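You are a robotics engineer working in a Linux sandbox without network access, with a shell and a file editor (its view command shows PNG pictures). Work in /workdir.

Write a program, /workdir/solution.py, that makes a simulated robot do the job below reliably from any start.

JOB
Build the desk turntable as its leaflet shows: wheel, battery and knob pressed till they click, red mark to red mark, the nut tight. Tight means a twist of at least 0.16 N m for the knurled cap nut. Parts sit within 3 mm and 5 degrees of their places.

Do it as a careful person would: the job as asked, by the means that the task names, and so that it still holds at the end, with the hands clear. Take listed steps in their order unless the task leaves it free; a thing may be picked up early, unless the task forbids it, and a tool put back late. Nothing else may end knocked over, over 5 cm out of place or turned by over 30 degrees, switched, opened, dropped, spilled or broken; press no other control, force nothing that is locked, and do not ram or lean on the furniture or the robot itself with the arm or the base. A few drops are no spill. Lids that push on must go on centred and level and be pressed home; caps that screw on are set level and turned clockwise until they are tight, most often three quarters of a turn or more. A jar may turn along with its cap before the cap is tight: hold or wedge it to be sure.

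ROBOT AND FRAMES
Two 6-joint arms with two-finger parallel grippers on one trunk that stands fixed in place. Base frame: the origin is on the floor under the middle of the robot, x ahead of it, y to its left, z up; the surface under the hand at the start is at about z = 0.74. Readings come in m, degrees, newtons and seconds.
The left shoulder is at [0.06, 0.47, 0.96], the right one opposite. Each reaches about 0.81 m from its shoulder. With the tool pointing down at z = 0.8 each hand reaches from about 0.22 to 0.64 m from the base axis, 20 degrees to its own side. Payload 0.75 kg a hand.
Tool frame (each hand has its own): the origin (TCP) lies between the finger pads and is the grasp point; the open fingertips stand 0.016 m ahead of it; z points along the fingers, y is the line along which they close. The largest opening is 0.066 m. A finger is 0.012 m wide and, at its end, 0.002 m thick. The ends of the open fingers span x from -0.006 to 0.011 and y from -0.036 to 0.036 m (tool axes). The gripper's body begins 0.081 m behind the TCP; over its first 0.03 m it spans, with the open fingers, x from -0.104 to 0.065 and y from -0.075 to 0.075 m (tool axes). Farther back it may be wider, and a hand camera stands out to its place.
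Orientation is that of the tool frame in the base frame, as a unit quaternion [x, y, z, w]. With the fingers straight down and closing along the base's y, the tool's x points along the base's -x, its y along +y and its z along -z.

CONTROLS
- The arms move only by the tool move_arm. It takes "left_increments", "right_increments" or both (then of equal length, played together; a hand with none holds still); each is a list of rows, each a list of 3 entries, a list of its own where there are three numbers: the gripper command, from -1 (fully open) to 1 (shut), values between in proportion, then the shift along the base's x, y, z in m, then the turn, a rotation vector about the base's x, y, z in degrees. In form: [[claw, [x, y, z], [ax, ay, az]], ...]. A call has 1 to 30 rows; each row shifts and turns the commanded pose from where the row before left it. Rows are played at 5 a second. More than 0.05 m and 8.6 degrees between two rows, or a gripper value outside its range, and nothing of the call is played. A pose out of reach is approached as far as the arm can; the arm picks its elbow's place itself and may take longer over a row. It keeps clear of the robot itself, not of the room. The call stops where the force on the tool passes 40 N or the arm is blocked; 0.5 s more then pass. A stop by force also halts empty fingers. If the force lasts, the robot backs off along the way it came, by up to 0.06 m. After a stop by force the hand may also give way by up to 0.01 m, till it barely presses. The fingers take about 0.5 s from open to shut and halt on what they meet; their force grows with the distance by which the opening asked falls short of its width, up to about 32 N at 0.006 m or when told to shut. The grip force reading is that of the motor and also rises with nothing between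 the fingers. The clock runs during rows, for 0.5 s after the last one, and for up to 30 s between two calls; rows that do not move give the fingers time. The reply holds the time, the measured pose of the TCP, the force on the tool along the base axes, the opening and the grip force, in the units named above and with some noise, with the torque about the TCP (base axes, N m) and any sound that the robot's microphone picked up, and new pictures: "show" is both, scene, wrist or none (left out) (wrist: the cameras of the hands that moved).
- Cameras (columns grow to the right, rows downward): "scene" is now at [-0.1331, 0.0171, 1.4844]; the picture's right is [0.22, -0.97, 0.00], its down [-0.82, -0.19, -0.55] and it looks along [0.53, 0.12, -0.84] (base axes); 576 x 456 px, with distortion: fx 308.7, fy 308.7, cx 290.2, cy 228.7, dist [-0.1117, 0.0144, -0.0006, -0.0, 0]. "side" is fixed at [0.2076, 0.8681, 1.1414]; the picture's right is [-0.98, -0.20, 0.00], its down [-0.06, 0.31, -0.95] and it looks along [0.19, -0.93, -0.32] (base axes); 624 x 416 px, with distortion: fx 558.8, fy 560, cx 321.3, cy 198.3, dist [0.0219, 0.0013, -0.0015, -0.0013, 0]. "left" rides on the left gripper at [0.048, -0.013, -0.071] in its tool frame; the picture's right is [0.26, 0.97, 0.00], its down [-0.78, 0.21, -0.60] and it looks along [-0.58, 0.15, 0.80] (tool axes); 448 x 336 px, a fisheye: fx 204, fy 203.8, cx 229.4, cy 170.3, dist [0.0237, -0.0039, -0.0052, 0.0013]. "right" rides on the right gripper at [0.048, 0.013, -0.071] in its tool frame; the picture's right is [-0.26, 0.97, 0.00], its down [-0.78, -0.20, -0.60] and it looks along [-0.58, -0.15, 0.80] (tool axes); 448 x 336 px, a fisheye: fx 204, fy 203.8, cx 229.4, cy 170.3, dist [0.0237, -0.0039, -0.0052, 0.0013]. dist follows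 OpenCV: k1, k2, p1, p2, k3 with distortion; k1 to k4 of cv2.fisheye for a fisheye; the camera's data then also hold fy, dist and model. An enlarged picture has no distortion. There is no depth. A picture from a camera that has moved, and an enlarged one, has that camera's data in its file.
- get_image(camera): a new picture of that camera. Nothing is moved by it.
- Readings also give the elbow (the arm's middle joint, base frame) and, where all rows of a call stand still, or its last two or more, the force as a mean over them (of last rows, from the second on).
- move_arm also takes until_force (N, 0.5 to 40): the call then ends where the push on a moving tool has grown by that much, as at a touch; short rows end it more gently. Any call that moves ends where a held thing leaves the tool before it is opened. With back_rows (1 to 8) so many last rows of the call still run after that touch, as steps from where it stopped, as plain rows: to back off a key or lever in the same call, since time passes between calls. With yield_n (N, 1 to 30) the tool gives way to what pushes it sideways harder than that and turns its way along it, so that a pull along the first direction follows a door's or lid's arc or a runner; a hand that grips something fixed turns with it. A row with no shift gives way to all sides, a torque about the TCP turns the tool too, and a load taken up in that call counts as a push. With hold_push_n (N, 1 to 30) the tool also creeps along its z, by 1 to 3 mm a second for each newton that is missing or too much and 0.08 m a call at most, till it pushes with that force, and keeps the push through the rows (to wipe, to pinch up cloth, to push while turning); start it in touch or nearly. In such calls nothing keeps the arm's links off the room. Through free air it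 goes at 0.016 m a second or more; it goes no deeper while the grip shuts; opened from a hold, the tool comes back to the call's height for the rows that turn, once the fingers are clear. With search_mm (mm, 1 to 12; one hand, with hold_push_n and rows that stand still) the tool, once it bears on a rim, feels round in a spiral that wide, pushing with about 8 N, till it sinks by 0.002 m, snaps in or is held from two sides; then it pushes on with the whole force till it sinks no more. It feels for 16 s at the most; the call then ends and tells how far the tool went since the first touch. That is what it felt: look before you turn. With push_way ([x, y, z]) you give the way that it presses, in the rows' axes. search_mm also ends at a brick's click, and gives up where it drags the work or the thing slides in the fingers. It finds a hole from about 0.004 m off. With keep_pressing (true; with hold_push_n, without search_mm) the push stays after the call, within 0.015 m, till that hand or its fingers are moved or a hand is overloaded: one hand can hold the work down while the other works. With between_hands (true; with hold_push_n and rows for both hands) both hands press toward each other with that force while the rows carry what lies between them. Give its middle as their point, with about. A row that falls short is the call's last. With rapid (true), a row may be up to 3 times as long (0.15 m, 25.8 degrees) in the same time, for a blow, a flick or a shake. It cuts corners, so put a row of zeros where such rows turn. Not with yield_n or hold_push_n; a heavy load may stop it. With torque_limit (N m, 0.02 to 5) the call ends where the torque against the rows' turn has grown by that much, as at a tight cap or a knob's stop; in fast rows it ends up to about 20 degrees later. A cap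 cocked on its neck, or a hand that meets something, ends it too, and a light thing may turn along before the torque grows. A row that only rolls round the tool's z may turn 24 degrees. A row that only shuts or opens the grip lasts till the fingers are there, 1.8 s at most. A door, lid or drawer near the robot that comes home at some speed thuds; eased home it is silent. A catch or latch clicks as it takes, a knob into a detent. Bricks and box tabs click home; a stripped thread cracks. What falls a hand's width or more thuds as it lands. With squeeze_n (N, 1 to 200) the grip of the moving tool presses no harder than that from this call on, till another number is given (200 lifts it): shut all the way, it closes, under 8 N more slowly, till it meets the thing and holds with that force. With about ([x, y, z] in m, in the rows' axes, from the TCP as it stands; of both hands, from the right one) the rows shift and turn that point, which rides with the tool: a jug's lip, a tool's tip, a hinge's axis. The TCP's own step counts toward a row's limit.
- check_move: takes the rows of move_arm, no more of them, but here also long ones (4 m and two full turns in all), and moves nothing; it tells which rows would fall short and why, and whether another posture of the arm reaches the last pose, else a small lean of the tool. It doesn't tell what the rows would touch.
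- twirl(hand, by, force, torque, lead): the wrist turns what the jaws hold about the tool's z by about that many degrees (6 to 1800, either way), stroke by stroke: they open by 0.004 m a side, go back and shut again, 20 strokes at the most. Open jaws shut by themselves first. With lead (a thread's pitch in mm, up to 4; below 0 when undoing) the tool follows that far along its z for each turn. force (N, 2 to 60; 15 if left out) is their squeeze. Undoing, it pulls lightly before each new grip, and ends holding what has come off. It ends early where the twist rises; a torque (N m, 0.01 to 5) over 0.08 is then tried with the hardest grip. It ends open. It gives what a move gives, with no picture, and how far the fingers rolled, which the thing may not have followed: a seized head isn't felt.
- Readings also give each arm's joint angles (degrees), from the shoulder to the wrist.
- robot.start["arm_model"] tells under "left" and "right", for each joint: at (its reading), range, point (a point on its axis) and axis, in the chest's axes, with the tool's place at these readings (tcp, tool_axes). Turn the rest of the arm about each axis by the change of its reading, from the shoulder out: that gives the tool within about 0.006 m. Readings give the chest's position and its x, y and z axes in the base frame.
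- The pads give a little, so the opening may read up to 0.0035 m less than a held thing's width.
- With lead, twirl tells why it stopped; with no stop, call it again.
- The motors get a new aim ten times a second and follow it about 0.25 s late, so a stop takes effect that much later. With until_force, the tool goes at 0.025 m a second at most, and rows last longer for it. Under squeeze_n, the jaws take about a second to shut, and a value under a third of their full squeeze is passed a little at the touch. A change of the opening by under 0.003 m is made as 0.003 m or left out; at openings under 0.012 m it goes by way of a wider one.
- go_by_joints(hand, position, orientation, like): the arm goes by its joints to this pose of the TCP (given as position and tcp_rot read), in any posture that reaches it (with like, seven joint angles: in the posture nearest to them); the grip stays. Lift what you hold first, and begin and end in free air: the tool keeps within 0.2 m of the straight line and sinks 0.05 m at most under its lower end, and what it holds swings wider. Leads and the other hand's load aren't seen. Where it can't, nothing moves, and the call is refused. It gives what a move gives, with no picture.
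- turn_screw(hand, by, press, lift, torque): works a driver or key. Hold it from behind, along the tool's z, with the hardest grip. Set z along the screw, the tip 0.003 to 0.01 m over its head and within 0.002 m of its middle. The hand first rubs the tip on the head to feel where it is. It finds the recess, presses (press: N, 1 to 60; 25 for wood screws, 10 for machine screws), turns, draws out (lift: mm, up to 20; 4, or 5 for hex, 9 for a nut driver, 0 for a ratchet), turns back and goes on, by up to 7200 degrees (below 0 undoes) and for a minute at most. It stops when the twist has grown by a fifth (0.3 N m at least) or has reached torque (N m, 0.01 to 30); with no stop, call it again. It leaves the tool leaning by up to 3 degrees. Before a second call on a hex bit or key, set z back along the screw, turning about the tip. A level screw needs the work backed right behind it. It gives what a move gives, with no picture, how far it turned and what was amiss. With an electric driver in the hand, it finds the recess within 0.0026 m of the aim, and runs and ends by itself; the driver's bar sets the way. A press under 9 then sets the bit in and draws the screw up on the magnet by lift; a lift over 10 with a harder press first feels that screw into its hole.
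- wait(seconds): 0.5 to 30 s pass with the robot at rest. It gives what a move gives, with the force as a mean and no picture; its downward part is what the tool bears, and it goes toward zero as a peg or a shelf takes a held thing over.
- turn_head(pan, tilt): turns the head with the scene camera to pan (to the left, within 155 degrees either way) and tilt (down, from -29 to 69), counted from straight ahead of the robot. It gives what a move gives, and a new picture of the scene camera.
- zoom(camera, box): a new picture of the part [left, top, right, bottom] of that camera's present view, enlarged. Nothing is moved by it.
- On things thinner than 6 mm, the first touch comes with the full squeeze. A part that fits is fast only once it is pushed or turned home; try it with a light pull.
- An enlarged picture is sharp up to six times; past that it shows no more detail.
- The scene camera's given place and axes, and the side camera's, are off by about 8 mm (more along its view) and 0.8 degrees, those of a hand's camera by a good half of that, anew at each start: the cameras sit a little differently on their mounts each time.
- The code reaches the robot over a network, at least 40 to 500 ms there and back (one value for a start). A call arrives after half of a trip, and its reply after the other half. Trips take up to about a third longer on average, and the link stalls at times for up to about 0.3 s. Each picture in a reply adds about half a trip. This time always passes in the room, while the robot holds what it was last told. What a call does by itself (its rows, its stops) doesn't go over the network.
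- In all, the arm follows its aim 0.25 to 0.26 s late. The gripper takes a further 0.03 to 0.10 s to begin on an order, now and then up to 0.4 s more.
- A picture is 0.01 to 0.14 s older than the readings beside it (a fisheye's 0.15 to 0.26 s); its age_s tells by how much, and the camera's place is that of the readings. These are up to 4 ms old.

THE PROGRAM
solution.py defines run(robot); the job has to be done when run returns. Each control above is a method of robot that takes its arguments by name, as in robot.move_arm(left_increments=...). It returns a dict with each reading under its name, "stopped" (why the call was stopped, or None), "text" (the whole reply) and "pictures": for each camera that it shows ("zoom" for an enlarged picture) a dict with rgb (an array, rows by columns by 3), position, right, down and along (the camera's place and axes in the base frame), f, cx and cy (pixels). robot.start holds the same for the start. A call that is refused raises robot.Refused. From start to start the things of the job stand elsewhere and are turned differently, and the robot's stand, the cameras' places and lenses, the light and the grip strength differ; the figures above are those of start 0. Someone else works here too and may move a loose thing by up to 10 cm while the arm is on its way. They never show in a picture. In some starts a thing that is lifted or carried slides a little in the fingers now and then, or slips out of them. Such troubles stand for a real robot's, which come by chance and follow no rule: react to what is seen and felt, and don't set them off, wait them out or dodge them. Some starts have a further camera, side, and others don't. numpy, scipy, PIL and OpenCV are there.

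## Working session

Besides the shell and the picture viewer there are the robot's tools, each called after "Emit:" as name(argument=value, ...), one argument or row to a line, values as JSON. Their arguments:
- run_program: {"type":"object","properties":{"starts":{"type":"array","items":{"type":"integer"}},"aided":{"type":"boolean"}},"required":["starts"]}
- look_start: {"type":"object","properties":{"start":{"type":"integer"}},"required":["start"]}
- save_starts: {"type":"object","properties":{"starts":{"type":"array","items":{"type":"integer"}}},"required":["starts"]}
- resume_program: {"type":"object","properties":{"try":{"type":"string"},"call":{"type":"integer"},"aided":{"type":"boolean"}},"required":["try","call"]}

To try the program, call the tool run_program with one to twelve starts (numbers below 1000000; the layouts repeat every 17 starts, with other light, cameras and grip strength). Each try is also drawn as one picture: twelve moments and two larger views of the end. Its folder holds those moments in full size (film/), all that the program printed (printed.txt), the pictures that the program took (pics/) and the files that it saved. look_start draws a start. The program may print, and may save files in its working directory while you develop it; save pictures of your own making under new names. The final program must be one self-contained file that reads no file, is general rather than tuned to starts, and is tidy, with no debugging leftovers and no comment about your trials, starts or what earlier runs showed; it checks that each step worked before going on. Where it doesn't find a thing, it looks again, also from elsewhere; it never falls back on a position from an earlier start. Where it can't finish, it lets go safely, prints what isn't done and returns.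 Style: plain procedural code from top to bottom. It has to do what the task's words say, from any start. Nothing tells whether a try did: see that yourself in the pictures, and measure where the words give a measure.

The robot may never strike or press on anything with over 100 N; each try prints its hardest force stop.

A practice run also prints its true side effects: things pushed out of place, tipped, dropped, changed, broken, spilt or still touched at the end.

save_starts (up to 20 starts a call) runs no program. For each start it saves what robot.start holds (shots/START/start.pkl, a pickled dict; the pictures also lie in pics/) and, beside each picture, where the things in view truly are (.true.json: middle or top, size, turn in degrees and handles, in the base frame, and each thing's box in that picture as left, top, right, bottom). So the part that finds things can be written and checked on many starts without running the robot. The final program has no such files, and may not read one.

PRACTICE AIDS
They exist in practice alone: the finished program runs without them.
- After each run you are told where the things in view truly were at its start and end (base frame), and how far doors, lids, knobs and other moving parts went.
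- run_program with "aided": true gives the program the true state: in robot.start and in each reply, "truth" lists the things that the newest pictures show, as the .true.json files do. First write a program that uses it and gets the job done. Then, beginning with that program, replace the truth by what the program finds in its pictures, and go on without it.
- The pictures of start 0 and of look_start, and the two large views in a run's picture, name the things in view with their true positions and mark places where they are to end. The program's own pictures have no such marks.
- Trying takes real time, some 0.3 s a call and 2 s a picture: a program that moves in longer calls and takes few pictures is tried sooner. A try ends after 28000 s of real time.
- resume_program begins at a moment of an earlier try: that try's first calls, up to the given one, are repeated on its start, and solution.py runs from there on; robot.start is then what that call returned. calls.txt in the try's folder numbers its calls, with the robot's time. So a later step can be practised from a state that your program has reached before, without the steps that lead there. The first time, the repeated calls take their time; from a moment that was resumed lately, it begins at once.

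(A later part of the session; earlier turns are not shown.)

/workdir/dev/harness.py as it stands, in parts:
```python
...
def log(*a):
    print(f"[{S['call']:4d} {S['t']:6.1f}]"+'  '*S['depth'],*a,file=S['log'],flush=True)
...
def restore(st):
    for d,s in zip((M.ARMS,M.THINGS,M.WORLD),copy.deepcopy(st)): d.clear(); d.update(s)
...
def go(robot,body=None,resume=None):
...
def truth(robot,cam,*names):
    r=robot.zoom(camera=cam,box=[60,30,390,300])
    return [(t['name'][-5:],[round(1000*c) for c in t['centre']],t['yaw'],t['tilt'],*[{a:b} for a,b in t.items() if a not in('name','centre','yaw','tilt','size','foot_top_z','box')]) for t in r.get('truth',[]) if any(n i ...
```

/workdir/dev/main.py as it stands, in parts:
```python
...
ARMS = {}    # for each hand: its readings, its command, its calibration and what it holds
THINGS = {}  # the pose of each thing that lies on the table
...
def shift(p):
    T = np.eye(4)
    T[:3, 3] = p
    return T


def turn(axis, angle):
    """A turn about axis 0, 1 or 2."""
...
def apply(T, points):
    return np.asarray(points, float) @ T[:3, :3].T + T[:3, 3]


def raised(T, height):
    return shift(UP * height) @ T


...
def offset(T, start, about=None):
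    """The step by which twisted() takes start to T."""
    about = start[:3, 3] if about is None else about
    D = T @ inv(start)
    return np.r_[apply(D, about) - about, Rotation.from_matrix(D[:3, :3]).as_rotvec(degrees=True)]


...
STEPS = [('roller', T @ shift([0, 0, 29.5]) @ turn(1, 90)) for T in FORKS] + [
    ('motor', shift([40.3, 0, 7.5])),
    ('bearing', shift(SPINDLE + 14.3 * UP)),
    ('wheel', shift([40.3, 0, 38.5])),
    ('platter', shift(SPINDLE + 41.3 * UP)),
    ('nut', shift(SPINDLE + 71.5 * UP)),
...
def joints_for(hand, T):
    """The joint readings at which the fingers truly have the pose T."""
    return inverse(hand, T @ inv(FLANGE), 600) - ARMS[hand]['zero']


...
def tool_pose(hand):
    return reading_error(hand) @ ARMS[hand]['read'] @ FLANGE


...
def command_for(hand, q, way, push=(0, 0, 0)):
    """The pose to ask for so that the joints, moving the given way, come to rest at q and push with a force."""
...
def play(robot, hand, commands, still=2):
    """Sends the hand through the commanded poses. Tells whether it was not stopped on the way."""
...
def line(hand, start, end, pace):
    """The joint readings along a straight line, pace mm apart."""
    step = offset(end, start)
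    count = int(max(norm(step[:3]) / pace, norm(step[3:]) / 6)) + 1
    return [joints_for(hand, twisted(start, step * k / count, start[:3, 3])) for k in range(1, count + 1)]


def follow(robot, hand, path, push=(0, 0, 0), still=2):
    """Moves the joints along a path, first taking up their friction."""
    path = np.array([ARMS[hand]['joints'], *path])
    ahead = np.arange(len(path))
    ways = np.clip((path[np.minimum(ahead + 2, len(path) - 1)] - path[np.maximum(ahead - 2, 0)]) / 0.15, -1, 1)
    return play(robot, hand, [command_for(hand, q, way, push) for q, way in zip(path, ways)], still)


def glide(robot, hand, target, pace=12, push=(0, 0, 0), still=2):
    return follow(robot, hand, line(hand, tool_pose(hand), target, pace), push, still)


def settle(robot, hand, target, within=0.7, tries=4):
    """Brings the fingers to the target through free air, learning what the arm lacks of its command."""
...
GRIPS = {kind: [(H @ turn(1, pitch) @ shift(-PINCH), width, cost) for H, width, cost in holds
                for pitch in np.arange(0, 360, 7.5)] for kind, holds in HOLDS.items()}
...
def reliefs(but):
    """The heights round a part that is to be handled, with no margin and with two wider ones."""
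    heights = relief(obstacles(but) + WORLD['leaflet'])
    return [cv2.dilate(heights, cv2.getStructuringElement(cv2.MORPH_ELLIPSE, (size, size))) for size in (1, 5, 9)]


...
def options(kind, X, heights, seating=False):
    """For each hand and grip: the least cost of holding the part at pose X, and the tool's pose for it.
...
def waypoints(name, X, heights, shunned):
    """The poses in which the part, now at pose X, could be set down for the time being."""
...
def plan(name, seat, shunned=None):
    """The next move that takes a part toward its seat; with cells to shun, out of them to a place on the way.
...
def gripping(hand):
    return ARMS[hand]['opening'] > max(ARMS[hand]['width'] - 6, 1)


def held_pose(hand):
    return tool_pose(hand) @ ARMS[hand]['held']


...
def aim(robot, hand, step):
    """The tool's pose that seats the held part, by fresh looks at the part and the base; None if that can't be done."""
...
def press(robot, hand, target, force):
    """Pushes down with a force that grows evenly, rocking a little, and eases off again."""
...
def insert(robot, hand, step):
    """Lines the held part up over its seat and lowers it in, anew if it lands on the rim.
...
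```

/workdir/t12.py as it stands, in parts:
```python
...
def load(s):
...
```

```bash
cd /workdir && W=200 ./lg 019_start35 1205 1230 | head -40; echo; n=$(grep -n "heard" runs/019_start34/log.txt | tail -1 | cut -d: -f1); sed -n "$((n-14)),$((n+8))p" runs/019_start34/log.txt | cut -c1-200
```

```text
1205 glide err[ 0.4 -1.2 -2.1 -0.3 0.1 0. ] F[-0.2 -0.8 -3.7]
1206 find_held [[0.81]] [ 1.7 0. 28.4] z[ -0.1 0.4 -57.3] w49.1
1207 find_base <100.0,25.0,6.0 t0.0 y0> -> . [[0.71]] <349.3,29.9,740.6 t0.0 y-71>
1208 glide err[ 0.6 -1.4 -0.7 -0. 0. -0. ] F[-6.1 -7.3 0.6]
1209 glide err[ 1.4 -0.1 2.3 -0.1 -0.1 -0.1] F[-3.2 -4.7 -1. ]
1210 glide err[-0.5 -1.7 -3.4 -0. 0. 0.2] F[3.4 4.4 1.9]
1211 glide err[ 1.4 0.6 2.3 0.1 -0.2 0.1] F[ 1. 0.9 -1.6]
1212 glide err[-2.1 -0.2 -2.3 0.1 0.2 0.1] F[-1.1 -0.9 0.8]
1213 glide err[ 0.1 0.4 2.9 -0.3 -0.1 -0.2] F[-4.1 -6. -1. ]
1213 settle err[ 0.1 0.4 2.9 -0.3 -0.1 -0.2] F[-4.1 -6. -1. ]
1214 glide err[-1. 0.2 4.6 -0.2 0.1 -0. ] F[-4.3 -3.8 10.4]
1215 glide err[-0.4 1.1 -0.2 -0. 0. -0. ] F[ 4.1 5.6 -3.8]
1216 find_held [[0.8]] [ 1.7 0. 28.4] z[ -0.1 0.3 -57.3] w49.1
1217 find_base <100.0,25.0,6.0 t0.0 y0> -> . [[0.7]] <349.3,29.9,739.8 t0.0 y-71>
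1218 glide err[-0.8 -1.2 -0.2 0. -0. -0.2] F[1.7 1.3 1.2]
1219 glide err[-0.1 0.1 -0.9 -0.4 0.2 0.1] F[-6.7 -7.8 0.7]
1219 settle err[-0.1 0.1 -0.9 -0.4 0.2 0.1] F[-6.7 -7.8 0.7]
1220 glide err[ 0.5 0.1 1.2 0.1 -0.1 -0.1] F[-1.4 -1.4 7.7]
1221 heard snap
1221 glide err[-0.1 0.5 2.4 0.1 0. -0.1] F[-11.1 -13.2 8.1]
1221 insert -> <405.7,-58.2,774.3 t0.3 y109> 
1222 set_jaws 63.00 4 w63.1
1223 glide err[ 0.1 0.3 -0.7 -0. -0.1 0.1] F[-1. -1.1 -2.9]
1223 click_home 10 2
1223 click_home 
1223 mount 
1223 advance 
1223 audit 
1224 glide err[ 0.3 0.7 -1.4 0.1 0.1 0.3] F[-1.1 -0.6 -3.8]
1226 travel err[-2.7 1.4 -1.9 0.2 0.3 -0.2] F[0.3 0.1 3.8]
1227 find_base <50.0,0.0,14.0 t0.0 y0> -> . [[0.71]] <347.9,29.8,739.3 t0.3 y-71>
1227 check_seat 8 -> (<364.1,-18.2,753.2 t1.0 y-71> True) [[0.75]] [-0.1 -0.1 0. -1. -0.6 0.2]
1227 audit 
1228 glide err[-1.3 0.6 -3.8 0.1 -0.1 0.2] F[ 0.9 0.3 -3.7]

[ 969 1771.4]   mount left 10
[ 969 1771.4]     insert left 10
[ 970 1771.4]       = find_held left -> True [[0.75]] [ 5.3  0.3 28.5] z[ -7.7  -0.6 -56.8] w49.1
[ 971 1771.4]       = find_base left <100.0,25.0,6.0 t0.0 y0> -> . [[0.71]] <364.9,74.0,739.4 t0.1 y-52>
[ 972 1774.0]       = glide left <447.3,9.8,785.6 t7.8 y128> -> True  err[ 0.7 -1.4 -0.1 -0.5 -0.1  0.1] F[-7.6  8.4  1.4]
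[ 973 1775.6]       = glide left <447.3,9.8,785.6 t7.8 y128> -> True  err[ 0.4  1.2  1.   0.4 -0.  -0. ] F[-4.2  3.9 -2.1]
[ 974 1777.3]       = glide left <447.3,9.8,785.6 t7.8 y128> -> True  err[-0.3 -0.2 -1.4 -0.1  0.1 -0. ] F[ 5.  -5.3 -0.3]
[ 975 1778.9]       = glide left <447.3,9.8,785.6 t7.8 y128> -> True  err[-0.8  0.8 -1.3  0.   0.1 -0. ] F[-2.7  1.7 -3.1]
[ 976 1780.5]       = glide left <447.3,9.8,785.6 t7.8 y128> -> True  err[-0.8  0.4 -0.9  0.   0.1 -0. ] F[-4.9  7.  -1. ]
[ 977 1782.2]       = glide left <447.3,9.8,785.6 t7.8 y128> -> True  err[ 1.6 -1.5  3.9 -0.3 -0.2 -0.1] F[-6.8  7.8 -0.1]
[ 977 1782.2]       = settle left <447.3,9.8,785.6 t7.8 y128> -> None  err[ 1.6 -1.5  3.9 -0.3 -0.2 -0.1] F[-6.8  7.8 -0.1]
[ 978 1784.6]       = glide left <447.3,9.8,776.1 t7.8 y128> -> True  err[ 0.6 -0.6  1.1 -0.3 -0.2 -0.1] F[ 1.7 -2.7  8. ]
[ 979 1786.2]       = glide left <447.3,9.8,774.6 t7.8 y128> -> True  err[ 0.6 -0.6  2.6 -0.1 -0.2 -0. ] F[-6.8  7.9  5.2]
[ 979 1786.2]     = insert  -> <447.3,9.8,774.6 t7.8 y128>  
[ 980 1788.7]     heard snap
[ 981 1790.7]     = press left <447.3,9.8,774.6 t7.8 y128> 12 -> None  err[ 0.5 -0.2  1.1 -0.5 -0.4  0.1] F[ 0.7 -0.6  0.1]
[ 982 1792.5]     = set_jaws left 63.00 4 -> True  w63.1
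[ 983 1794.8]     = glide left <448.1,9.6,820.8 t8.4 y128> -> True  err[-0.   0.1 -0.9  0.1  0.1  0. ] F[ 5.  -6.7 -2.5]
[ 983 1794.8]     click_home left 10 2
[ 983 1794.8]     = click_home  -> True  
[ 983 1794.8]   = mount  -> None  
[ 983 1794.8] = advance  -> None  
[ 983 1794.8] audit 
```

```bash
cd /workdir && ls runs/020_start35/ov | head -20; ./mo 3 1 runs/020_start35/ov/060[01]* runs/020_start35/ov/0611* 
```

```text
0600_find_held.jpg
0601_find_base.jpg
0610_find_held.jpg
0611_find_base.jpg
0621_find_held.jpg
0622_find_base.jpg
0631_find_held.jpg
0632_find_base.jpg
0641_find_held.jpg
0642_find_base.jpg
0652_find_held.jpg
0653_find_base.jpg
```

View /workdir/v/a.png

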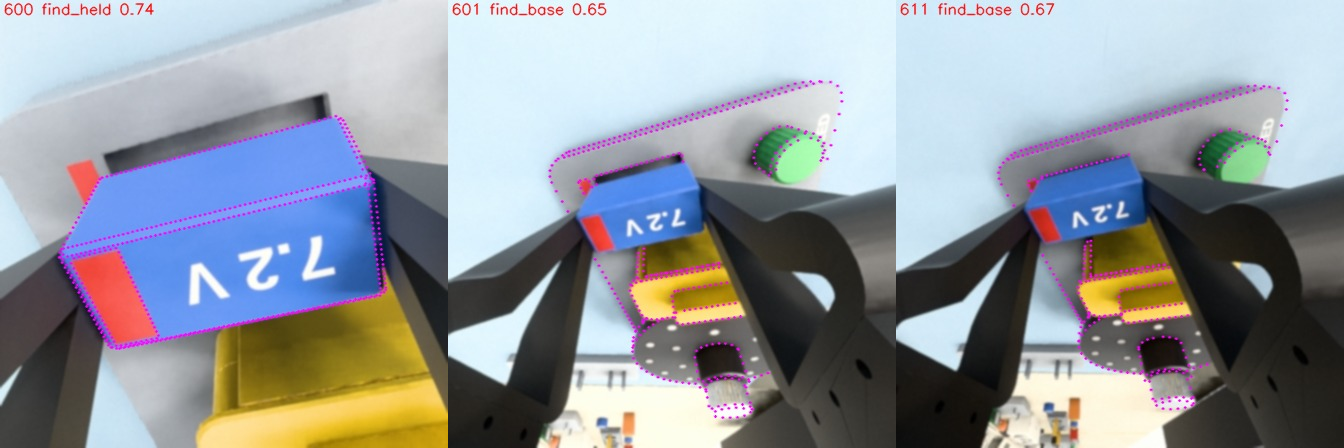

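```bash
cd /workdir && cat > solution.py <<'E'
import sys; sys.path.insert(0,'/workdir/dev')
import harness as H, numpy as np
from main import *
import main as M
def rel(hand):
    X=inv(THINGS['base']@STEPS[10][1])@held_pose(hand)
    return f"c{apply(X,[11,25,0])-[11,25,0]} m{X[:3,3]} r{offset(X,np.eye(4))[3:]}"
def body(robot):
    hand='right'; step=10
    for trial,(al,be,inset,z0,fx,fy,fz) in enumerate([(10,4.5,2.5,-1,1.5,1.5,2),(10,4.5,2.5,-1,2,2,3),(7,3,2,-1,2,2,2),(7,3,2,-1,1.5,1.5,3),(12,6,3,-1,1.5,1.5,2),(12,6,3,-1,2,2,2)]):
        target=M.aim(robot,hand,step)
        S=THINGS['base']@STEPS[step][1]
        c=np.array([11,25,0.])
        def at(share,inset,z):
            return S@shift(c+[-inset,-inset,z])@turn(1,al*share)@turn(0,-be*share)@shift(-c)@inv(S)@target
        M.settle(robot,hand,at(1,inset,9),within=1.2,tries=3); H.log('T over',rel(hand))
        M.glide(robot,hand,at(1,inset,z0),pace=3); H.log('T down',rel(hand))
        q=joints_for(hand,at(1,0,z0)); way=np.sign(joints_for(hand,at(1,0,z0-5))-q)*[0,1,1,0,0,0]
        M.play(robot,hand,[command_for(hand,q,way,S[:3,:3]@[fx*k,fy*k,-fz]) for k in (0.25,0.5,0.75,1)]); H.log('T side',rel(hand))
        push=S[:3,:3]@[fx,fy,-fz]
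        M.follow(robot,hand,line(hand,at(1,0,z0),at(0,0,z0),1.2)[:0]+[joints_for(hand,at(s,0,z0)) for s in np.linspace(1,0,8)],push=push); H.log('T upright',rel(hand))
        M.follow(robot,hand,[ARMS[hand]['joints']]*2)
        H.log('T rest',rel(hand),H.truth(robot,hand,'battery','base'))
        M.glide(robot,hand,raised(tool_pose(hand),14),pace=4)
        if not gripping(hand): break
def run(robot): H.go(robot,body,resume=('019_start35',599))
E
```

```text
(no output)
```

Emit:
resume_program(
  try="019_start35",
  call=599,
  aided=true,
)

```text
start 35: the program ran to its end; ended at 1186 s after 56 calls; force stops 0; side effects: tt battery is still touched; picture: runs/021_start35/film.png
truly, at the start (base frame, m): turntable base middle [0.5, 0.032, 0.781], turned -78.0 degrees; roller middle [0.489, 0.256, 0.764], turned -30.0 degrees; roller middle [0.349, 0.093, 0.752], turned 148.0 degrees; roller middle [0.444, 0.256, 0.764], turned -12.0 degrees; brass bearing middle [0.358, 0.183, 0.754], turned 6.0 degrees; stepper motor middle [0.35, 0.234, 0.76], turned -71.0 degrees; dotted platter middle [0.505, -0.222, 0.755], turned -102.0 degrees; wheel guard middle [0.317, -0.039, 0.768], turned -76.0 degrees; drive wheel middle [0.244, 0.205, 0.747], turned -89.0 degrees; knurled cap nut middle [0.242, 0.264, 0.748], turned 97.0 degrees; battery pack middle [0.325, -0.111, 0.751], turned 120.0 degrees; speed knob middle [0.275, -0.172, 0.75], turned -175.0 degrees; roller holder middle [0.486, 0.231, 0.756], turned -88.0 degrees; green plug middle [0.355, -0.379, 0.745], turned 0.0 degrees; white plug middle [0.296, -0.379, 0.746], turned 0.0 degrees; green plug middle [0.401, -0.379, 0.745], turned 0.0 degrees
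truly, at the end (base frame, m): turntable base middle [0.351, 0.029, 0.781], turned -72.0 degrees; roller middle [0.321, 0.119, 0.77], turned 108.0 degrees; dotted platter middle [0.336, 0.072, 0.797], turned -72.0 degrees; wheel guard middle [0.366, -0.018, 0.783], turned -72.0 degrees; knurled cap nut middle [0.336, 0.072, 0.82], turned 15.0 degrees; battery pack middle [0.405, -0.059, 0.781], turned -72.0 degrees; speed knob middle [0.336, -0.081, 0.765], turned -156.0 degrees; copper heat sink middle [0.408, 0.5, 0.757], turned -84.0 degrees; laser module middle [0.408, 0.57, 0.761], turned -90.0 degrees; roller holder middle [0.486, 0.231, 0.756], turned -88.0 degrees; green plug middle [0.401, -0.379, 0.745], turned 0.0 degrees; green plug middle [0.355, -0.379, 0.745], turned 0.0 degrees; laser window middle [0.473, 0.55, 0.747], turned -90.0 degrees; white plug middle [0.296, -0.379, 0.746], turned 0.0 degrees; turntable leaflet middle [0.756, 0.02, 0.873], turned -91.0 degrees; white plug middle [0.25, -0.379, 0.746], turned 0.0 degrees
done 10 cpu 2 calls 655 t 1185.9 real 151
```

```bash
cd /workdir; W=230 ./lg 021_start35 0 9999 'T |heard|find_' | head -60
```

```text
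600 find_held [[0.74]] [ 1.3 0.2 27.2] z[ 0.1 -0.3 -57.3] w49.0
601 find_base <100.0,25.0,8.0 t0.0 y0> -> . [[0.65]] <345.7,27.8,740.4 t0.6 y-72>
603 T over c[-3. -3.4 8.7] m[-2.3 -3.3 12.6] r[-4.7 10.2 0.7]
604 T down c[-2.8 -1.9 3. ] m[-2.3 -1.8 6.9] r[-4.6 10.1 0.4]
605 T side c[-1.8 -0.5 2.9] m[-1.4 -0.4 6.9] r[-4.6 10.7 0.2]
606 T upright c[-0.9 1. 3.9] m[-1.1 1.1 4.2] r[-0.2 0.8 -0.4]
608 T rest c[-1.1 0.9 4. ] m[-1.3 0.9 4.2] r[-0.2 1. -0.4] [(' base', [350, 31, 781], -72.0, 0), (' pack', [405, -57, 767], -72.0, 1)]
610 find_held [[0.76]] [ 1.3 0.2 27.2] z[ 0.1 -0.3 -57.3] w49.0
611 find_base <100.0,25.0,8.0 t0.0 y0> -> . [[0.65]] <346.1,27.8,741.0 t0.5 y-72>
612 T over c[-1.3 -2.6 7.7] m[-0.8 -2.5 11.5] r[-4.5 9.8 0.3]
613 T down c[-2.4 -2.5 2.1] m[-2.1 -2.3 6. ] r[-4.6 10.1 0.1]
614 T side c[-1.6 0.6 1.4] m[-1. 0.7 5.4] r[-4.5 10.9 0.5]
615 T upright c[-0.5 0.7 2.4] m[-0.7 0.8 2.8] r[-0.5 1.2 -0.4]
617 T rest c[-0.8 0.7 2.5] m[-1. 0.7 2.9] r[-0.5 1.2 -0.4] [(' base', [350, 30, 781], -72.0, 0), (' pack', [405, -57, 767], -72.0, 1)]
619 find_held [[0.75]] [ 1.3 0.2 27.2] z[ 0.2 -0.3 -57.3] w49.0
620 find_base <100.0,25.0,8.0 t0.0 y0> -> . [[0.67]] <345.9,27.7,741.1 t0.5 y-72>
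621 T over c[-2. -1.8 8.6] m[-1.8 -1.8 11.2] r[-2.9 7. 0. ]
622 T down c[-1.4 0.8 2.9] m[-1.3 0.9 5.3] r[-2.5 7.3 0. ]
623 T side c[-1.2 0.9 2.2] m[-0.9 0.9 4.9] r[-2.9 7.7 0.2]
624 T upright c[-0.7 1.1 3.1] m[-0.8 1.2 3.5] r[-0.4 1.1 -0.3]
626 T rest c[-1. 1. 3.4] m[-1.1 1. 3.8] r[-0.5 1.2 -0.2] [(' base', [350, 30, 781], -72.0, 0), (' pack', [405, -57, 768], -72.0, 1)]
628 find_held [[0.75]] [ 1.3 0.2 27.2] z[ 0.3 -0.4 -57.3] w49.0
629 find_base <100.0,25.0,8.0 t0.0 y0> -> . [[0.67]] <345.9,27.7,741.1 t0.5 y-72>
631 T over c[-1.4 -1.4 9. ] m[-1.2 -1.3 11.8] r[-3.4 7. 0.1]
632 T down c[-1.7 -1.8 3.1] m[-1.4 -1.7 5.8] r[-3.1 6.9 0.3]
633 T side c[-1.3 -0.7 2.9] m[-1. -0.7 5.7] r[-3.1 7.6 0.2]
634 T upright c[-0.6 0.7 3.5] m[-0.9 0.8 3.8] r[-0.2 1. -0.5]
636 T rest c[-0.9 0.5 3.8] m[-1.2 0.6 4.2] r[-0.3 1. -0.5] [(' base', [350, 30, 781], -72.0, 0), (' pack', [405, -57, 768], -73.0, 1)]
638 find_held [[0.76]] [ 1.4 0.3 27.1] z[ -0.1 -0.7 -57.3] w49.0
639 find_base <100.0,25.0,8.0 t0.0 y0> -> . [[0.64]] <346.0,27.6,740.9 t0.5 y-73>
640 T over c[-3.6 -2.1 8.7] m[-2.6 -2.1 13.5] r[-5.8 12. 1. ]
641 T down c[-2.9 -2.4 1.3] m[-2.2 -2.2 6.1] r[-5.7 11.9 0.5]
642 T side c[-2.1 -1.3 0.9] m[-1.3 -1.2 5.9] r[-6.1 12.7 0.7]
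643 T upright c[-0.7 0.5 3. ] m[-0.9 0.6 3.3] r[-0.4 0.8 -0.5]
645 T rest c[-0.8 0.4 3.3] m[-1. 0.5 3.6] r[-0.4 0.7 -0.5] [(' base', [350, 30, 781], -72.0, 0), (' pack', [405, -57, 767], -73.0, 1)]
647 find_held [[0.76]] [ 1.4 0.4 27. ] z[ -0.1 -0.8 -57.3] w49.0
648 find_base <100.0,25.0,8.0 t0.0 y0> -> . [[0.65]] <345.9,27.3,740.8 t0.4 y-73>
649 T over c[-3. -2.4 9.7] m[-2.2 -2.3 14.5] r[-6. 11.8 0.7]
650 T down c[-2.5 -3.9 1.7] m[-1.7 -3.7 6.5] r[-6.1 11.9 0.7]
651 T side c[-2.2 -1.7 1.4] m[-1.3 -1.5 6.5] r[-6.2 12.8 0.6]
652 T upright c[0. 2.1 3.4] m[-0.1 2.1 3.8] r[-0.3 1.4 -0.2]
654 T rest c[-0.4 1.9 3.4] m[-0.5 2. 3.9] r[-0.4 1.3 -0.2] [(' base', [351, 29, 781], -72.0, 0), (' pack', [406, -58, 768], -72.0, 1)]
```

```bash
cd /workdir && python3 - <<'E'
s=open('solution.py').read()
s=s.replace("""        M.follow(robot,hand,[ARMS[hand]['joints']]*2)
""","""        M.press(robot,hand,raised(target,2),4); H.log('T press4',rel(hand))
        if held_pose(hand)[2,3]>S[2,3]+1.5: M.press(robot,hand,raised(target,2),8); H.log('T press8',rel(hand))
        if held_pose(hand)[2,3]>S[2,3]+1.5: M.press(robot,hand,raised(target,2),12); H.log('T press12',rel(hand))
""")
open('solution.py','w').write(s)
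E
```

```text
(no output)
```

Emit:
resume_program(
  try="019_start35",
  call=599,
  aided=true,
)

```text
start 35: the program ran to its end; ended at 1241 s after 83 calls; force stops 0; side effects: tt battery is still touched; picture: runs/022_start35/film.png
truly, at the start (base frame, m): turntable base middle [0.5, 0.032, 0.781], turned -78.0 degrees; roller middle [0.489, 0.256, 0.764], turned -30.0 degrees; roller middle [0.349, 0.093, 0.752], turned 148.0 degrees; roller middle [0.444, 0.256, 0.764], turned -12.0 degrees; brass bearing middle [0.358, 0.183, 0.754], turned 6.0 degrees; stepper motor middle [0.35, 0.234, 0.76], turned -71.0 degrees; dotted platter middle [0.505, -0.222, 0.755], turned -102.0 degrees; wheel guard middle [0.317, -0.039, 0.768], turned -76.0 degrees; drive wheel middle [0.244, 0.205, 0.747], turned -89.0 degrees; knurled cap nut middle [0.242, 0.264, 0.748], turned 97.0 degrees; battery pack middle [0.325, -0.111, 0.751], turned 120.0 degrees; speed knob middle [0.275, -0.172, 0.75], turned -175.0 degrees; roller holder middle [0.486, 0.231, 0.756], turned -88.0 degrees; green plug middle [0.355, -0.379, 0.745], turned 0.0 degrees; white plug middle [0.296, -0.379, 0.746], turned 0.0 degrees; green plug middle [0.401, -0.379, 0.745], turned 0.0 degrees
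truly, at the end (base frame, m): turntable base middle [0.34, 0.02, 0.781], turned -77.0 degrees; roller middle [0.378, 0.049, 0.77], turned -17.0 degrees; roller middle [0.319, 0.112, 0.77], turned 103.0 degrees; dotted platter middle [0.33, 0.064, 0.797], turned -77.0 degrees; wheel guard middle [0.352, -0.029, 0.783], turned -77.0 degrees; knurled cap nut middle [0.33, 0.064, 0.82], turned 10.0 degrees; battery pack middle [0.393, -0.07, 0.786], turned -75.0 degrees; speed knob middle [0.316, -0.089, 0.765], turned -162.0 degrees; copper heat sink middle [0.408, 0.5, 0.757], turned -84.0 degrees; laser module middle [0.408, 0.57, 0.761], turned -90.0 degrees; green plug middle [0.401, -0.379, 0.745], turned 0.0 degrees; green plug middle [0.355, -0.379, 0.745], turned 0.0 degrees; roller holder middle [0.486, 0.231, 0.756], turned -88.0 degrees; white plug middle [0.296, -0.379, 0.746], turned 0.0 degrees; laser window middle [0.473, 0.55, 0.747], turned -90.0 degrees; white plug middle [0.25, -0.379, 0.746], turned 0.0 degrees
done 10 cpu 3 calls 682 t 1240.7 real 334
```

```bash
cd /workdir; W=230 ./lg 022_start35 0 9999 'T |heard|find_base' | head -70
```

```text
601 find_base <100.0,25.0,8.0 t0.0 y0> -> . [[0.65]] <345.7,27.8,740.4 t0.6 y-72>
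603 T over c[-3. -3.4 8.7] m[-2.3 -3.3 12.6] r[-4.7 10.2 0.7]
604 T down c[-2.8 -1.9 3. ] m[-2.3 -1.8 6.9] r[-4.6 10.1 0.4]
605 T side c[-1.7 -0.4 2.9] m[-1.3 -0.3 6.9] r[-4.6 10.8 0.1]
606 T upright c[-0.9 1. 4. ] m[-1.1 1.1 4.2] r[ 0.1 1. -0.4]
608 T press4 c[-1.1 0.8 3.4] m[-1.1 0.8 3.2] r[ 0.5 0.6 -0. ]
610 T press8 c[-1.2 0.7 3.5] m[-1.2 0.7 3.4] r[ 0.4 0.5 -0. ]
611 heard snap
612 T press12 c[-1.1 0.4 0.1] m[-1. 0.4 -0. ] r[0.3 0.3 0.1]
613 T rest c[-1.1 0.4 0.1] m[-1. 0.4 -0. ] r[0.3 0.3 0.1] [(' base', [349, 30, 781], -72.0, 0), (' pack', [404, -57, 763], -72.0, 1)]
616 find_base <100.0,25.0,8.0 t0.0 y0> -> . [[0.65]] <343.5,26.7,742.7 t0.9 y-73>
617 heard pop
618 T over c[-1.8 -2.4 10.4] m[-1.3 -2.4 14.4] r[-4.8 9.9 0.5]
619 T down c[-2.9 -0.2 1.8] m[-2.5 -0.1 5.6] r[-4.3 9.9 0.2]
620 T side c[7.2 6.5 1.9] m[7.2 6.7 5.8] r[-4.2 10.4 -0.6]
621 T upright c[16.3 13.4 2.9] m[15.4 13.8 2.5] r[ 1. 0.2 -2.1]
623 T press4 c[3.3 3.7 3.2] m[3.1 3.8 2.8] r[ 0.9 0.1 -0.5]
625 T press8 c[2.3 4.4 3. ] m[2.2 4.5 2.6] r[ 1.2 0.3 -0.4]
627 T press12 c[1.4 4.4 5.6] m[1.2 4.5 5.3] r[ 0.8 0. -0.4]
628 T rest c[1.4 4.4 5.6] m[1.2 4.5 5.3] r[ 0.8 0. -0.4] [(' base', [345, 26, 781], -74.0, 0), (' pack', [405, -60, 773], -72.0, 3)]
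631 find_base <100.0,25.0,8.0 t0.0 y0> -> . [[0.63]] <341.3,23.5,740.7 t0.3 y-74>
632 T over c[-1.4 -1. 7.8] m[-1.1 -1. 10.3] r[-2.8 6.7 0.2]
633 T down c[-1.7 -2. 3.3] m[-1.6 -1.9 6. ] r[-3. 7. 0.]
634 T side c[-0.7 0.7 1.9] m[-0.5 0.8 4.7] r[-3.2 7.7 -0. ]
635 T upright c[-0.1 0.6 3.1] m[-0.4 0.7 3.7] r[-0.8 1.1 -0.7]
637 T press4 c[-0.8 1.1 3.4] m[-0.9 1.2 3.4] r[ 0. 0.1 -0.3]
639 T press8 c[-0.8 0.8 0.9] m[-0.9 0.9 0.9] r[ 0.2 0.2 -0.1]
640 T rest c[-0.8 0.8 0.9] m[-0.9 0.9 0.9] r[ 0.2 0.2 -0.1] [(' base', [345, 26, 781], -74.0, 0), (' pack', [397, -63, 765], -74.0, 0)]
643 find_base <100.0,25.0,8.0 t0.0 y0> -> . [[0.66]] <340.1,21.8,742.4 t0.8 y-75>
645 T over c[-1.4 -2.9 7.7] m[-1.3 -2.9 10.4] r[-3.2 7. 0. ]
646 T down c[-2.1 -2.1 -0.1] m[-1.8 -2.1 2.6] r[-3.1 7. 0.3]
647 T side c[-1.8 -1.4 -0.2] m[-1.6 -1.4 2.7] r[-3.3 7.6 0.2]
648 T upright c[-0.7 0.8 1.7] m[-1. 1. 2.] r[-0.3 0.8 -0.7]
650 T press4 c[-1.5 0.9 0.6] m[-1.5 0.9 0.5] r[0.3 0.4 0. ]
651 T rest c[-1.5 0.9 0.6] m[-1.5 0.9 0.5] r[0.3 0.4 0. ] [(' base', [344, 24, 781], -75.0, 0), (' pack', [394, -65, 767], -75.0, 1)]
654 find_base <100.0,25.0,8.0 t0.0 y0> -> . [[0.65]] <340.0,21.7,741.0 t0.4 y-75>
655 T over c[-2.6 -2.6 9.9] m[-1.8 -2.5 14.7] r[-5.9 12. 0.6]
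656 T down c[-2.5 -3.2 1.2] m[-1.8 -3. 6. ] r[-5.9 12.1 0.6]
657 T side c[-2.3 -2. 0.8] m[-1.4 -1.8 5.9] r[-6.4 12.8 0.7]
658 T upright c[-0.4 1.6 2.8] m[-0.6 1.6 3. ] r[-0.1 1. -0.4]
660 T press4 c[-0.9 1.4 5.7] m[-1. 1.4 5.8] r[-0.1 0.2 -0.2]
662 T press8 c[-0.9 1.4 2.7] m[-0.8 1.4 2.6] r[0.3 0.2 0. ]
663 heard snap
664 T press12 c[-0.1 0.1 -0.1] m[-0. 0.1 -0.1] r[0.1 0.4 0. ]
665 T rest c[-0.1 0.1 -0.1] m[-0. 0.1 -0.1] r[0.1 0.4 0. ] [(' base', [344, 23, 781], -75.0, 0), (' pack', [394, -67, 764], -75.0, 0)]
668 find_base <100.0,25.0,8.0 t0.0 y0> -> . [[0.67]] <338.0,20.3,743.0 t1.0 y-76>
669 heard pop
671 T over c[-2.1 -3.6 8.7] m[-1.4 -3.4 13.6] r[-6.1 12. 0.6]
672 T down c[-3. -2.6 1.3] m[-2.3 -2.4 6.1] r[-5.9 12. 0.6]
673 T side c[-2.7 -2.5 1. ] m[-2. -2.3 6.1] r[-6.3 12.6 0.4]
674 T upright c[14.6 11.8 2.4] m[13.7 12.2 2.3] r[ 0.2 0.2 -2. ]
676 T press4 c[1.5 4.1 2.3] m[1.4 4.2 2.2] r[ 0.5 0.4 -0.4]
678 T press8 c[1.8 3.5 2.4] m[1.5 3.6 2.2] r[ 0.7 0.2 -0.6]
680 T press12 c[1.5 2.3 2.5] m[1.5 2.3 2.2] r[ 0.8 0.1 -0. ]
681 T rest c[1.5 2.3 2.5] m[1.5 2.3 2.2] r[ 0.8 0.1 -0. ] [(' base', [340, 20, 781], -77.0, 0), (' pack', [393, -70, 770], -75.0, 3)]
```

```bash
cd /workdir && python3 st.py 019 | tail -12; cat > t20.py <<'E'
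import sys; sys.path.insert(0,'dev')
import harness as H, pickle, numpy as np
from main import *
import main as M
H.restore(pickle.load(open('runs/019_start40/cp/0486.pkl','rb')))
X=THINGS['battery']; print(X.round(2))
name=kind='battery'; seat=THINGS['base']@STEPS[10][1]
heights=reliefs(but=name)
pick,_=options(kind,X,heights); put,_=options(kind,seat,heights,True)
n=len(GRIPS[kind])
def show(c): return [(i//n,(i%n)//48,7.5*(i%48)) for i in np.nonzero(np.isfinite(c))[0]]
print('pick',show(pick)); print('put',show(put))
places=waypoints(name,X,heights,np.zeros(heights[0].shape,bool))
print(len(places)); 
cs=np.array([options(kind,Y,heights)[0] for Y in places])
print('any',np.isfinite(cs+pick).any(1).sum(), np.isfinite(cs+put).any(1).sum())
print(plan(name,seat) is None)
E
python3 t20.py
```

```text
  platter 10 q 0.85 xy [0.58 0.61 0.85] z [-0.8  -0.71 -0.5  -0.4  -0.4 ] ang [0.45 0.5  0.67]
  guard 10 q 0.75 xy [0.61 0.63 0.67] z [-0.8  -0.71 -0.4  -0.09  0.  ] ang [0.55 1.18 1.39]
pecks
  roller {1: 27, 2: 2, 3: 1}
  motor {1: 6, 3: 1, 4: 1, 5: 1, 7: 1}
  bearing {1: 10}
  wheel {1: 5, 2: 3, 4: 1, 6: 1}
  platter {1: 9, 2: 1}
  nut {1: 10}
  guard {1: 8}
  knob {1: 4, 2: 1, 3: 2, 8: 1}
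  battery {-14: 41, 1: 1, 10: 1}
[[   0.    -0.7   -0.8  378.3]
 [  -0.     0.8   -0.7 -307.9]
 [   1.     0.     0.   751.2]
 [   0.     0.     0.     1. ]]
pick [(np.int64(1), np.int64(0), np.float64(262.5)), (np.int64(1), np.int64(0), np.float64(270.0)), (np.int64(1), np.int64(0), np.float64(277.5)), (np.int64(1), np.int64(0), np.float64(285.0)), (np.int64(1), np.int64(0), np.float64(292.5)), (np.int64(1), np.int64(0), np.float64(300.0)), (np.int64(1), np.int64(0), np.float64(307.5)), (np.int64(1), np.int64(2), np.float64(97.5)), (np.int64(1), np.int64(4), np.float64(217.5)), (np.int64(1), np.int64(4), np.float64(225.0)), (np.int64(1), np.int64(4), np.float64(232.5)), (np.int64(1), np.int64(4), np.float64(240.0)), (np.int64(1), np.int64(4), np.float64(247.5)), (np.int64(1), np.int64(4), np.float64(255.0)), (np.int64(1), np.int64(4), np.float64(262.5)), (np.int64(1), np.int64(4), np.float64(270.0)), (np.int64(1), np.int64(4), np.float64(277.5)), (np.int64(1), np.int64(4), np.float64(285.0)), (np.int64(1), np.int64(4), np.float64(292.5)), (np.int64(1), np.int64(4), np.float64(300.0)), (np.int64(1), np.int64(4), np.float64(307.5)), (np.int64(1), np.int64(5), np.float64(217.5)), (np.int64(1), np.int64(5), np.float64(225.0)), (np.int64(1), np.int64(5), np.float64(232.5)), (np.int64(1), np.int64(5), np.float64(240.0)), (np.int64(1), np.int64(5), np.float64(247.5)), (np.int64(1), np.int64(5), np.float64(255.0)), (np.int64(1), np.int64(5), np.float64(262.5)), (np.int64(1), np.int64(5), np.float64(270.0)), (np.int64(1), np.int64(5), np.float64(277.5)), (np.int64(1), np.int64(5), np.float64(285.0)), (np.int64(1), np.int64(5), np.float64(292.5)), (np.int64(1), np.int64(5), np.float64(300.0)), (np.int64(1), np.int64(5), np.float64(307.5))]
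put [(np.int64(0), np.int64(0), np.float64(165.0)), (np.int64(1), np.int64(0), np.float64(165.0)), (np.int64(1), np.int64(0), np.float64(172.5)), (np.int64(1), np.int64(0), np.float64(180.0)), (np.int64(1), np.int64(0), np.float64(187.5)), (np.int64(1), np.int64(0), np.float64(195.0)), (np.int64(1), np.int64(0), np.float64(202.5)), (np.int64(1), np.int64(0), np.float64(210.0)), (np.int64(1), np.int64(0), np.float64(217.5)), (np.int64(1), np.int64(0), np.float64(225.0)), (np.int64(1), np.int64(2), np.float64(135.0)), (np.int64(1), np.int64(2), np.float64(142.5)), (np.int64(1), np.int64(2), np.float64(150.0)), (np.int64(1), np.int64(2), np.float64(157.5)), (np.int64(1), np.int64(2), np.float64(165.0)), (np.int64(1), np.int64(2), np.float64(172.5)), (np.int64(1), np.int64(2), np.float64(180.0)), (np.int64(1), np.int64(2), np.float64(187.5)), (np.int64(1), np.int64(2), np.float64(195.0))]
144
any 0 61
True
```

```bash
cd /workdir && grep -h "<<" runs/019_*/log.txt | sed -E 's/^\[[^]]*\] *//; s/-?[0-9]+(\.[0-9]+)?/N/g' | sort | uniq -c | sort -rn | head -12 | cut -c1-420; W=190 ./lg 019_start49 0 9999 'roll|twist|grip_nut|tighten|<<|settle' | sed -n '/tighten/,$p' | head -70
```

```text
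      7 << move_arm stopped in row N (left hand): the torque grew by the amount asked; the commanded pose is now the measured one stopped in row N (left hand): the torque grew by the amount asked; the commanded pose is now the measured one
      2 << move_arm stopped in row N (right hand): the torque grew by the amount asked; the commanded pose is now the measured one stopped in row N (right hand): the torque grew by the amount asked; the commanded pose is now the measured one
      1 << move_arm None right hand out of reach, approached as far as the arm can: row N (row N: the arm is stretched; short by N m and N degrees)
382 tighten <-45.0,0.0,71.5 t0.0 y0>
383 roll 70.35 12 -> . q159.9 T0.02 w26.7 z78.6
383 grip_nut <-45.0,0.0,71.5 t0.0 y0>
385 roll -320.10 23 -> . q-159.4 T-0.01 w40.6 z73.8
388 settle err[-0.6 -0.1 -0.3 -0.1 0. 0.2] F[-3.9 -5.9 -1.9]
389 grip_nut 
391 roll 318.66 12 -> . q160.0 T0.01 w27.0 z78.4
391 grip_nut <-45.0,0.0,71.5 t0.0 y0>
393 roll -319.89 23 -> . q-159.6 T-0.02 w41.2 z84.6
395 settle err[-0.3 0.6 1. 0.2 0.1 -0. ] F[ 8.1 15.3 -1.1]
396 grip_nut 
398 roll 319.17 12 -> . q159.6 T0.01 w26.7 z77.3
398 grip_nut <-45.0,0.0,71.5 t0.0 y0>
400 roll -319.76 23 -> . q-159.5 T-0.01 w40.9 z76.5
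402 settle err[-0.6 0.7 -0.2 0.2 -0.2 0. ] F[ 7.9 15.6 -1.5]
403 grip_nut 
405 roll 319.22 12 -> . q159.9 T0.06 w27.0 z76.5
405 grip_nut <-45.0,0.0,71.5 t0.0 y0>
407 roll -319.85 23 -> . q-159.6 T-0.02 w40.9 z80.0
409 settle err[ 0.3 0. -0.8 -0.1 -0.1 0.1] F[ 7.6 15.4 -0.5]
410 grip_nut 
412 roll 319.43 12 -> . q159.5 T0.08 w27.0 z75.4
412 grip_nut <-45.0,0.0,71.5 t0.0 y0>
414 roll -319.69 23 -> . q-159.4 T0.0 w40.9 z76.1
416 settle err[ 0.1 0.1 -0.2 -0.1 0. -0. ] F[ 8. 15.3 -2.1]
417 grip_nut 
419 roll 319.15 12 -> . q159.3 T0.01 w26.7 z73.6
419 grip_nut <-45.0,0.0,71.5 t0.0 y0>
421 roll -319.56 23 -> . q-159.5 T-0.04 w40.6 z76.5
423 settle err[ 0.9 -0.2 -0.1 -0. -0.2 0.1] F[ 7.7 13.7 -2.2]
424 grip_nut 
426 roll 319.59 12 -> . q159.6 T0.02 w27.0 z72.6
426 grip_nut <-45.0,0.0,71.5 t0.0 y0>
428 roll -319.77 23 -> . q-159.4 T-0.04 w41.2 z72.8
430 settle err[ 0.5 -0. 0.3 0. -0. -0. ] F[ 6.9 13.8 -1. ]
431 grip_nut 
433 << move_arm stopped in row 15 (right hand): the torque grew by the amount asked; 
433 roll 319.16 12 -> . q1.6 T-0.19 w26.7 z72.2
433 grip_nut <-45.0,0.0,71.5 t0.0 y0>
435 roll -160.93 23 -> . q-160.5 T-0.01 w40.9 z79.4
441 settle err[ 2.3 5.6 20.7 0.4 -0. 0.2] F[ 6.6 14.1 -0.6]
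442 grip_nut -> False 
442 grip_nut <-45.0,0.0,71.5 t0.0 y0>
444 roll 0.31 23 -> . q-159.6 T0.0 w41.5 z73.8
450 settle err[ 1.8 4.5 19. 0.3 -0.2 0.1] F[2.4 6.9 1.2]
451 grip_nut -> False 
451 grip_nut <-45.0,0.0,71.5 t0.0 y0>
453 roll -0.18 23 -> . q-159.7 T0.0 w40.9 z70.0
459 settle err[ 2.3 5. 20.9 0.5 -0.1 0. ] F[ 7. 15. -1.1]
460 grip_nut -> False 
460 tighten 
463 <<  row 1 (row 1: the arm is stretched; short by 0.004 m and 0.0 degrees)
```

```bash
cd /workdir && for s in 34 35 37 38 40 43 46 47; do echo -n "$s: "; grep -E "= roll|twist_nut  ->" runs/019_start$s/log.txt | grep -v " 23 ->" | sed -E 's/.*twist_nut.*/|/; s/.*roll [a-z]+ 6 4.* T([-0-9.]+).*/\1/; s/.*roll [a-z]+ [0-9.]+ 12.* q([-0-9]+)\.[0-9] T([-0-9.]+).*/(\2)/' | tr '\n' ' '; echo; done
```

```text
34: (0.0) (0.04) (0.07) (-0.02) (0.05) (0.02) (0.06) (-0.24) 0.28 0.18 0.08 0.26 | 0.27 0.12 0.04 0.2 | 0.2 0.16 0.01 0.26 | 0.26 0.18 0.02 0.23 | 0.24 0.2 0.06 0.18 | 0.26 0.15 0.07 0.23 | 0.23 0.2 0.02 0.24 | 
35: (0.1) (0.04) (0.04) (0.03) (0.07) (0.05) (0.03) (-0.18) 0.23 0.24 0.25 0.15 | 0.23 0.28 0.29 | 
37: (0.06) (0.0) (0.07) (0.01) (0.04) (0.1) (0.06) (-0.3) 0.33 0.27 | 
38: (0.07) (0.05) (0.06) (0.01) (0.09) (0.07) (0.04) (-0.24) 0.32 0.3 | 
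40: (0.0) (0.04) (0.03) (0.04) (0.07) (0.09) (0.1) (-0.16) 0.24 0.3 | 
43: (0.02) (0.02) (0.07) (-0.01) (0.05) (0.03) (0.09) (-0.1) 0.16 0.16 0.24 0.29 | 
46: (-0.01) (0.04) (0.09) (0.02) (0.03) (0.04) (0.03) (-0.24) 0.22 0.17 0.2 0.32 | 
47: (0.05) (0.06) (0.07) (0.01) (0.01) (0.04) (0.07) (-0.27) 0.35 0.33 | 
```

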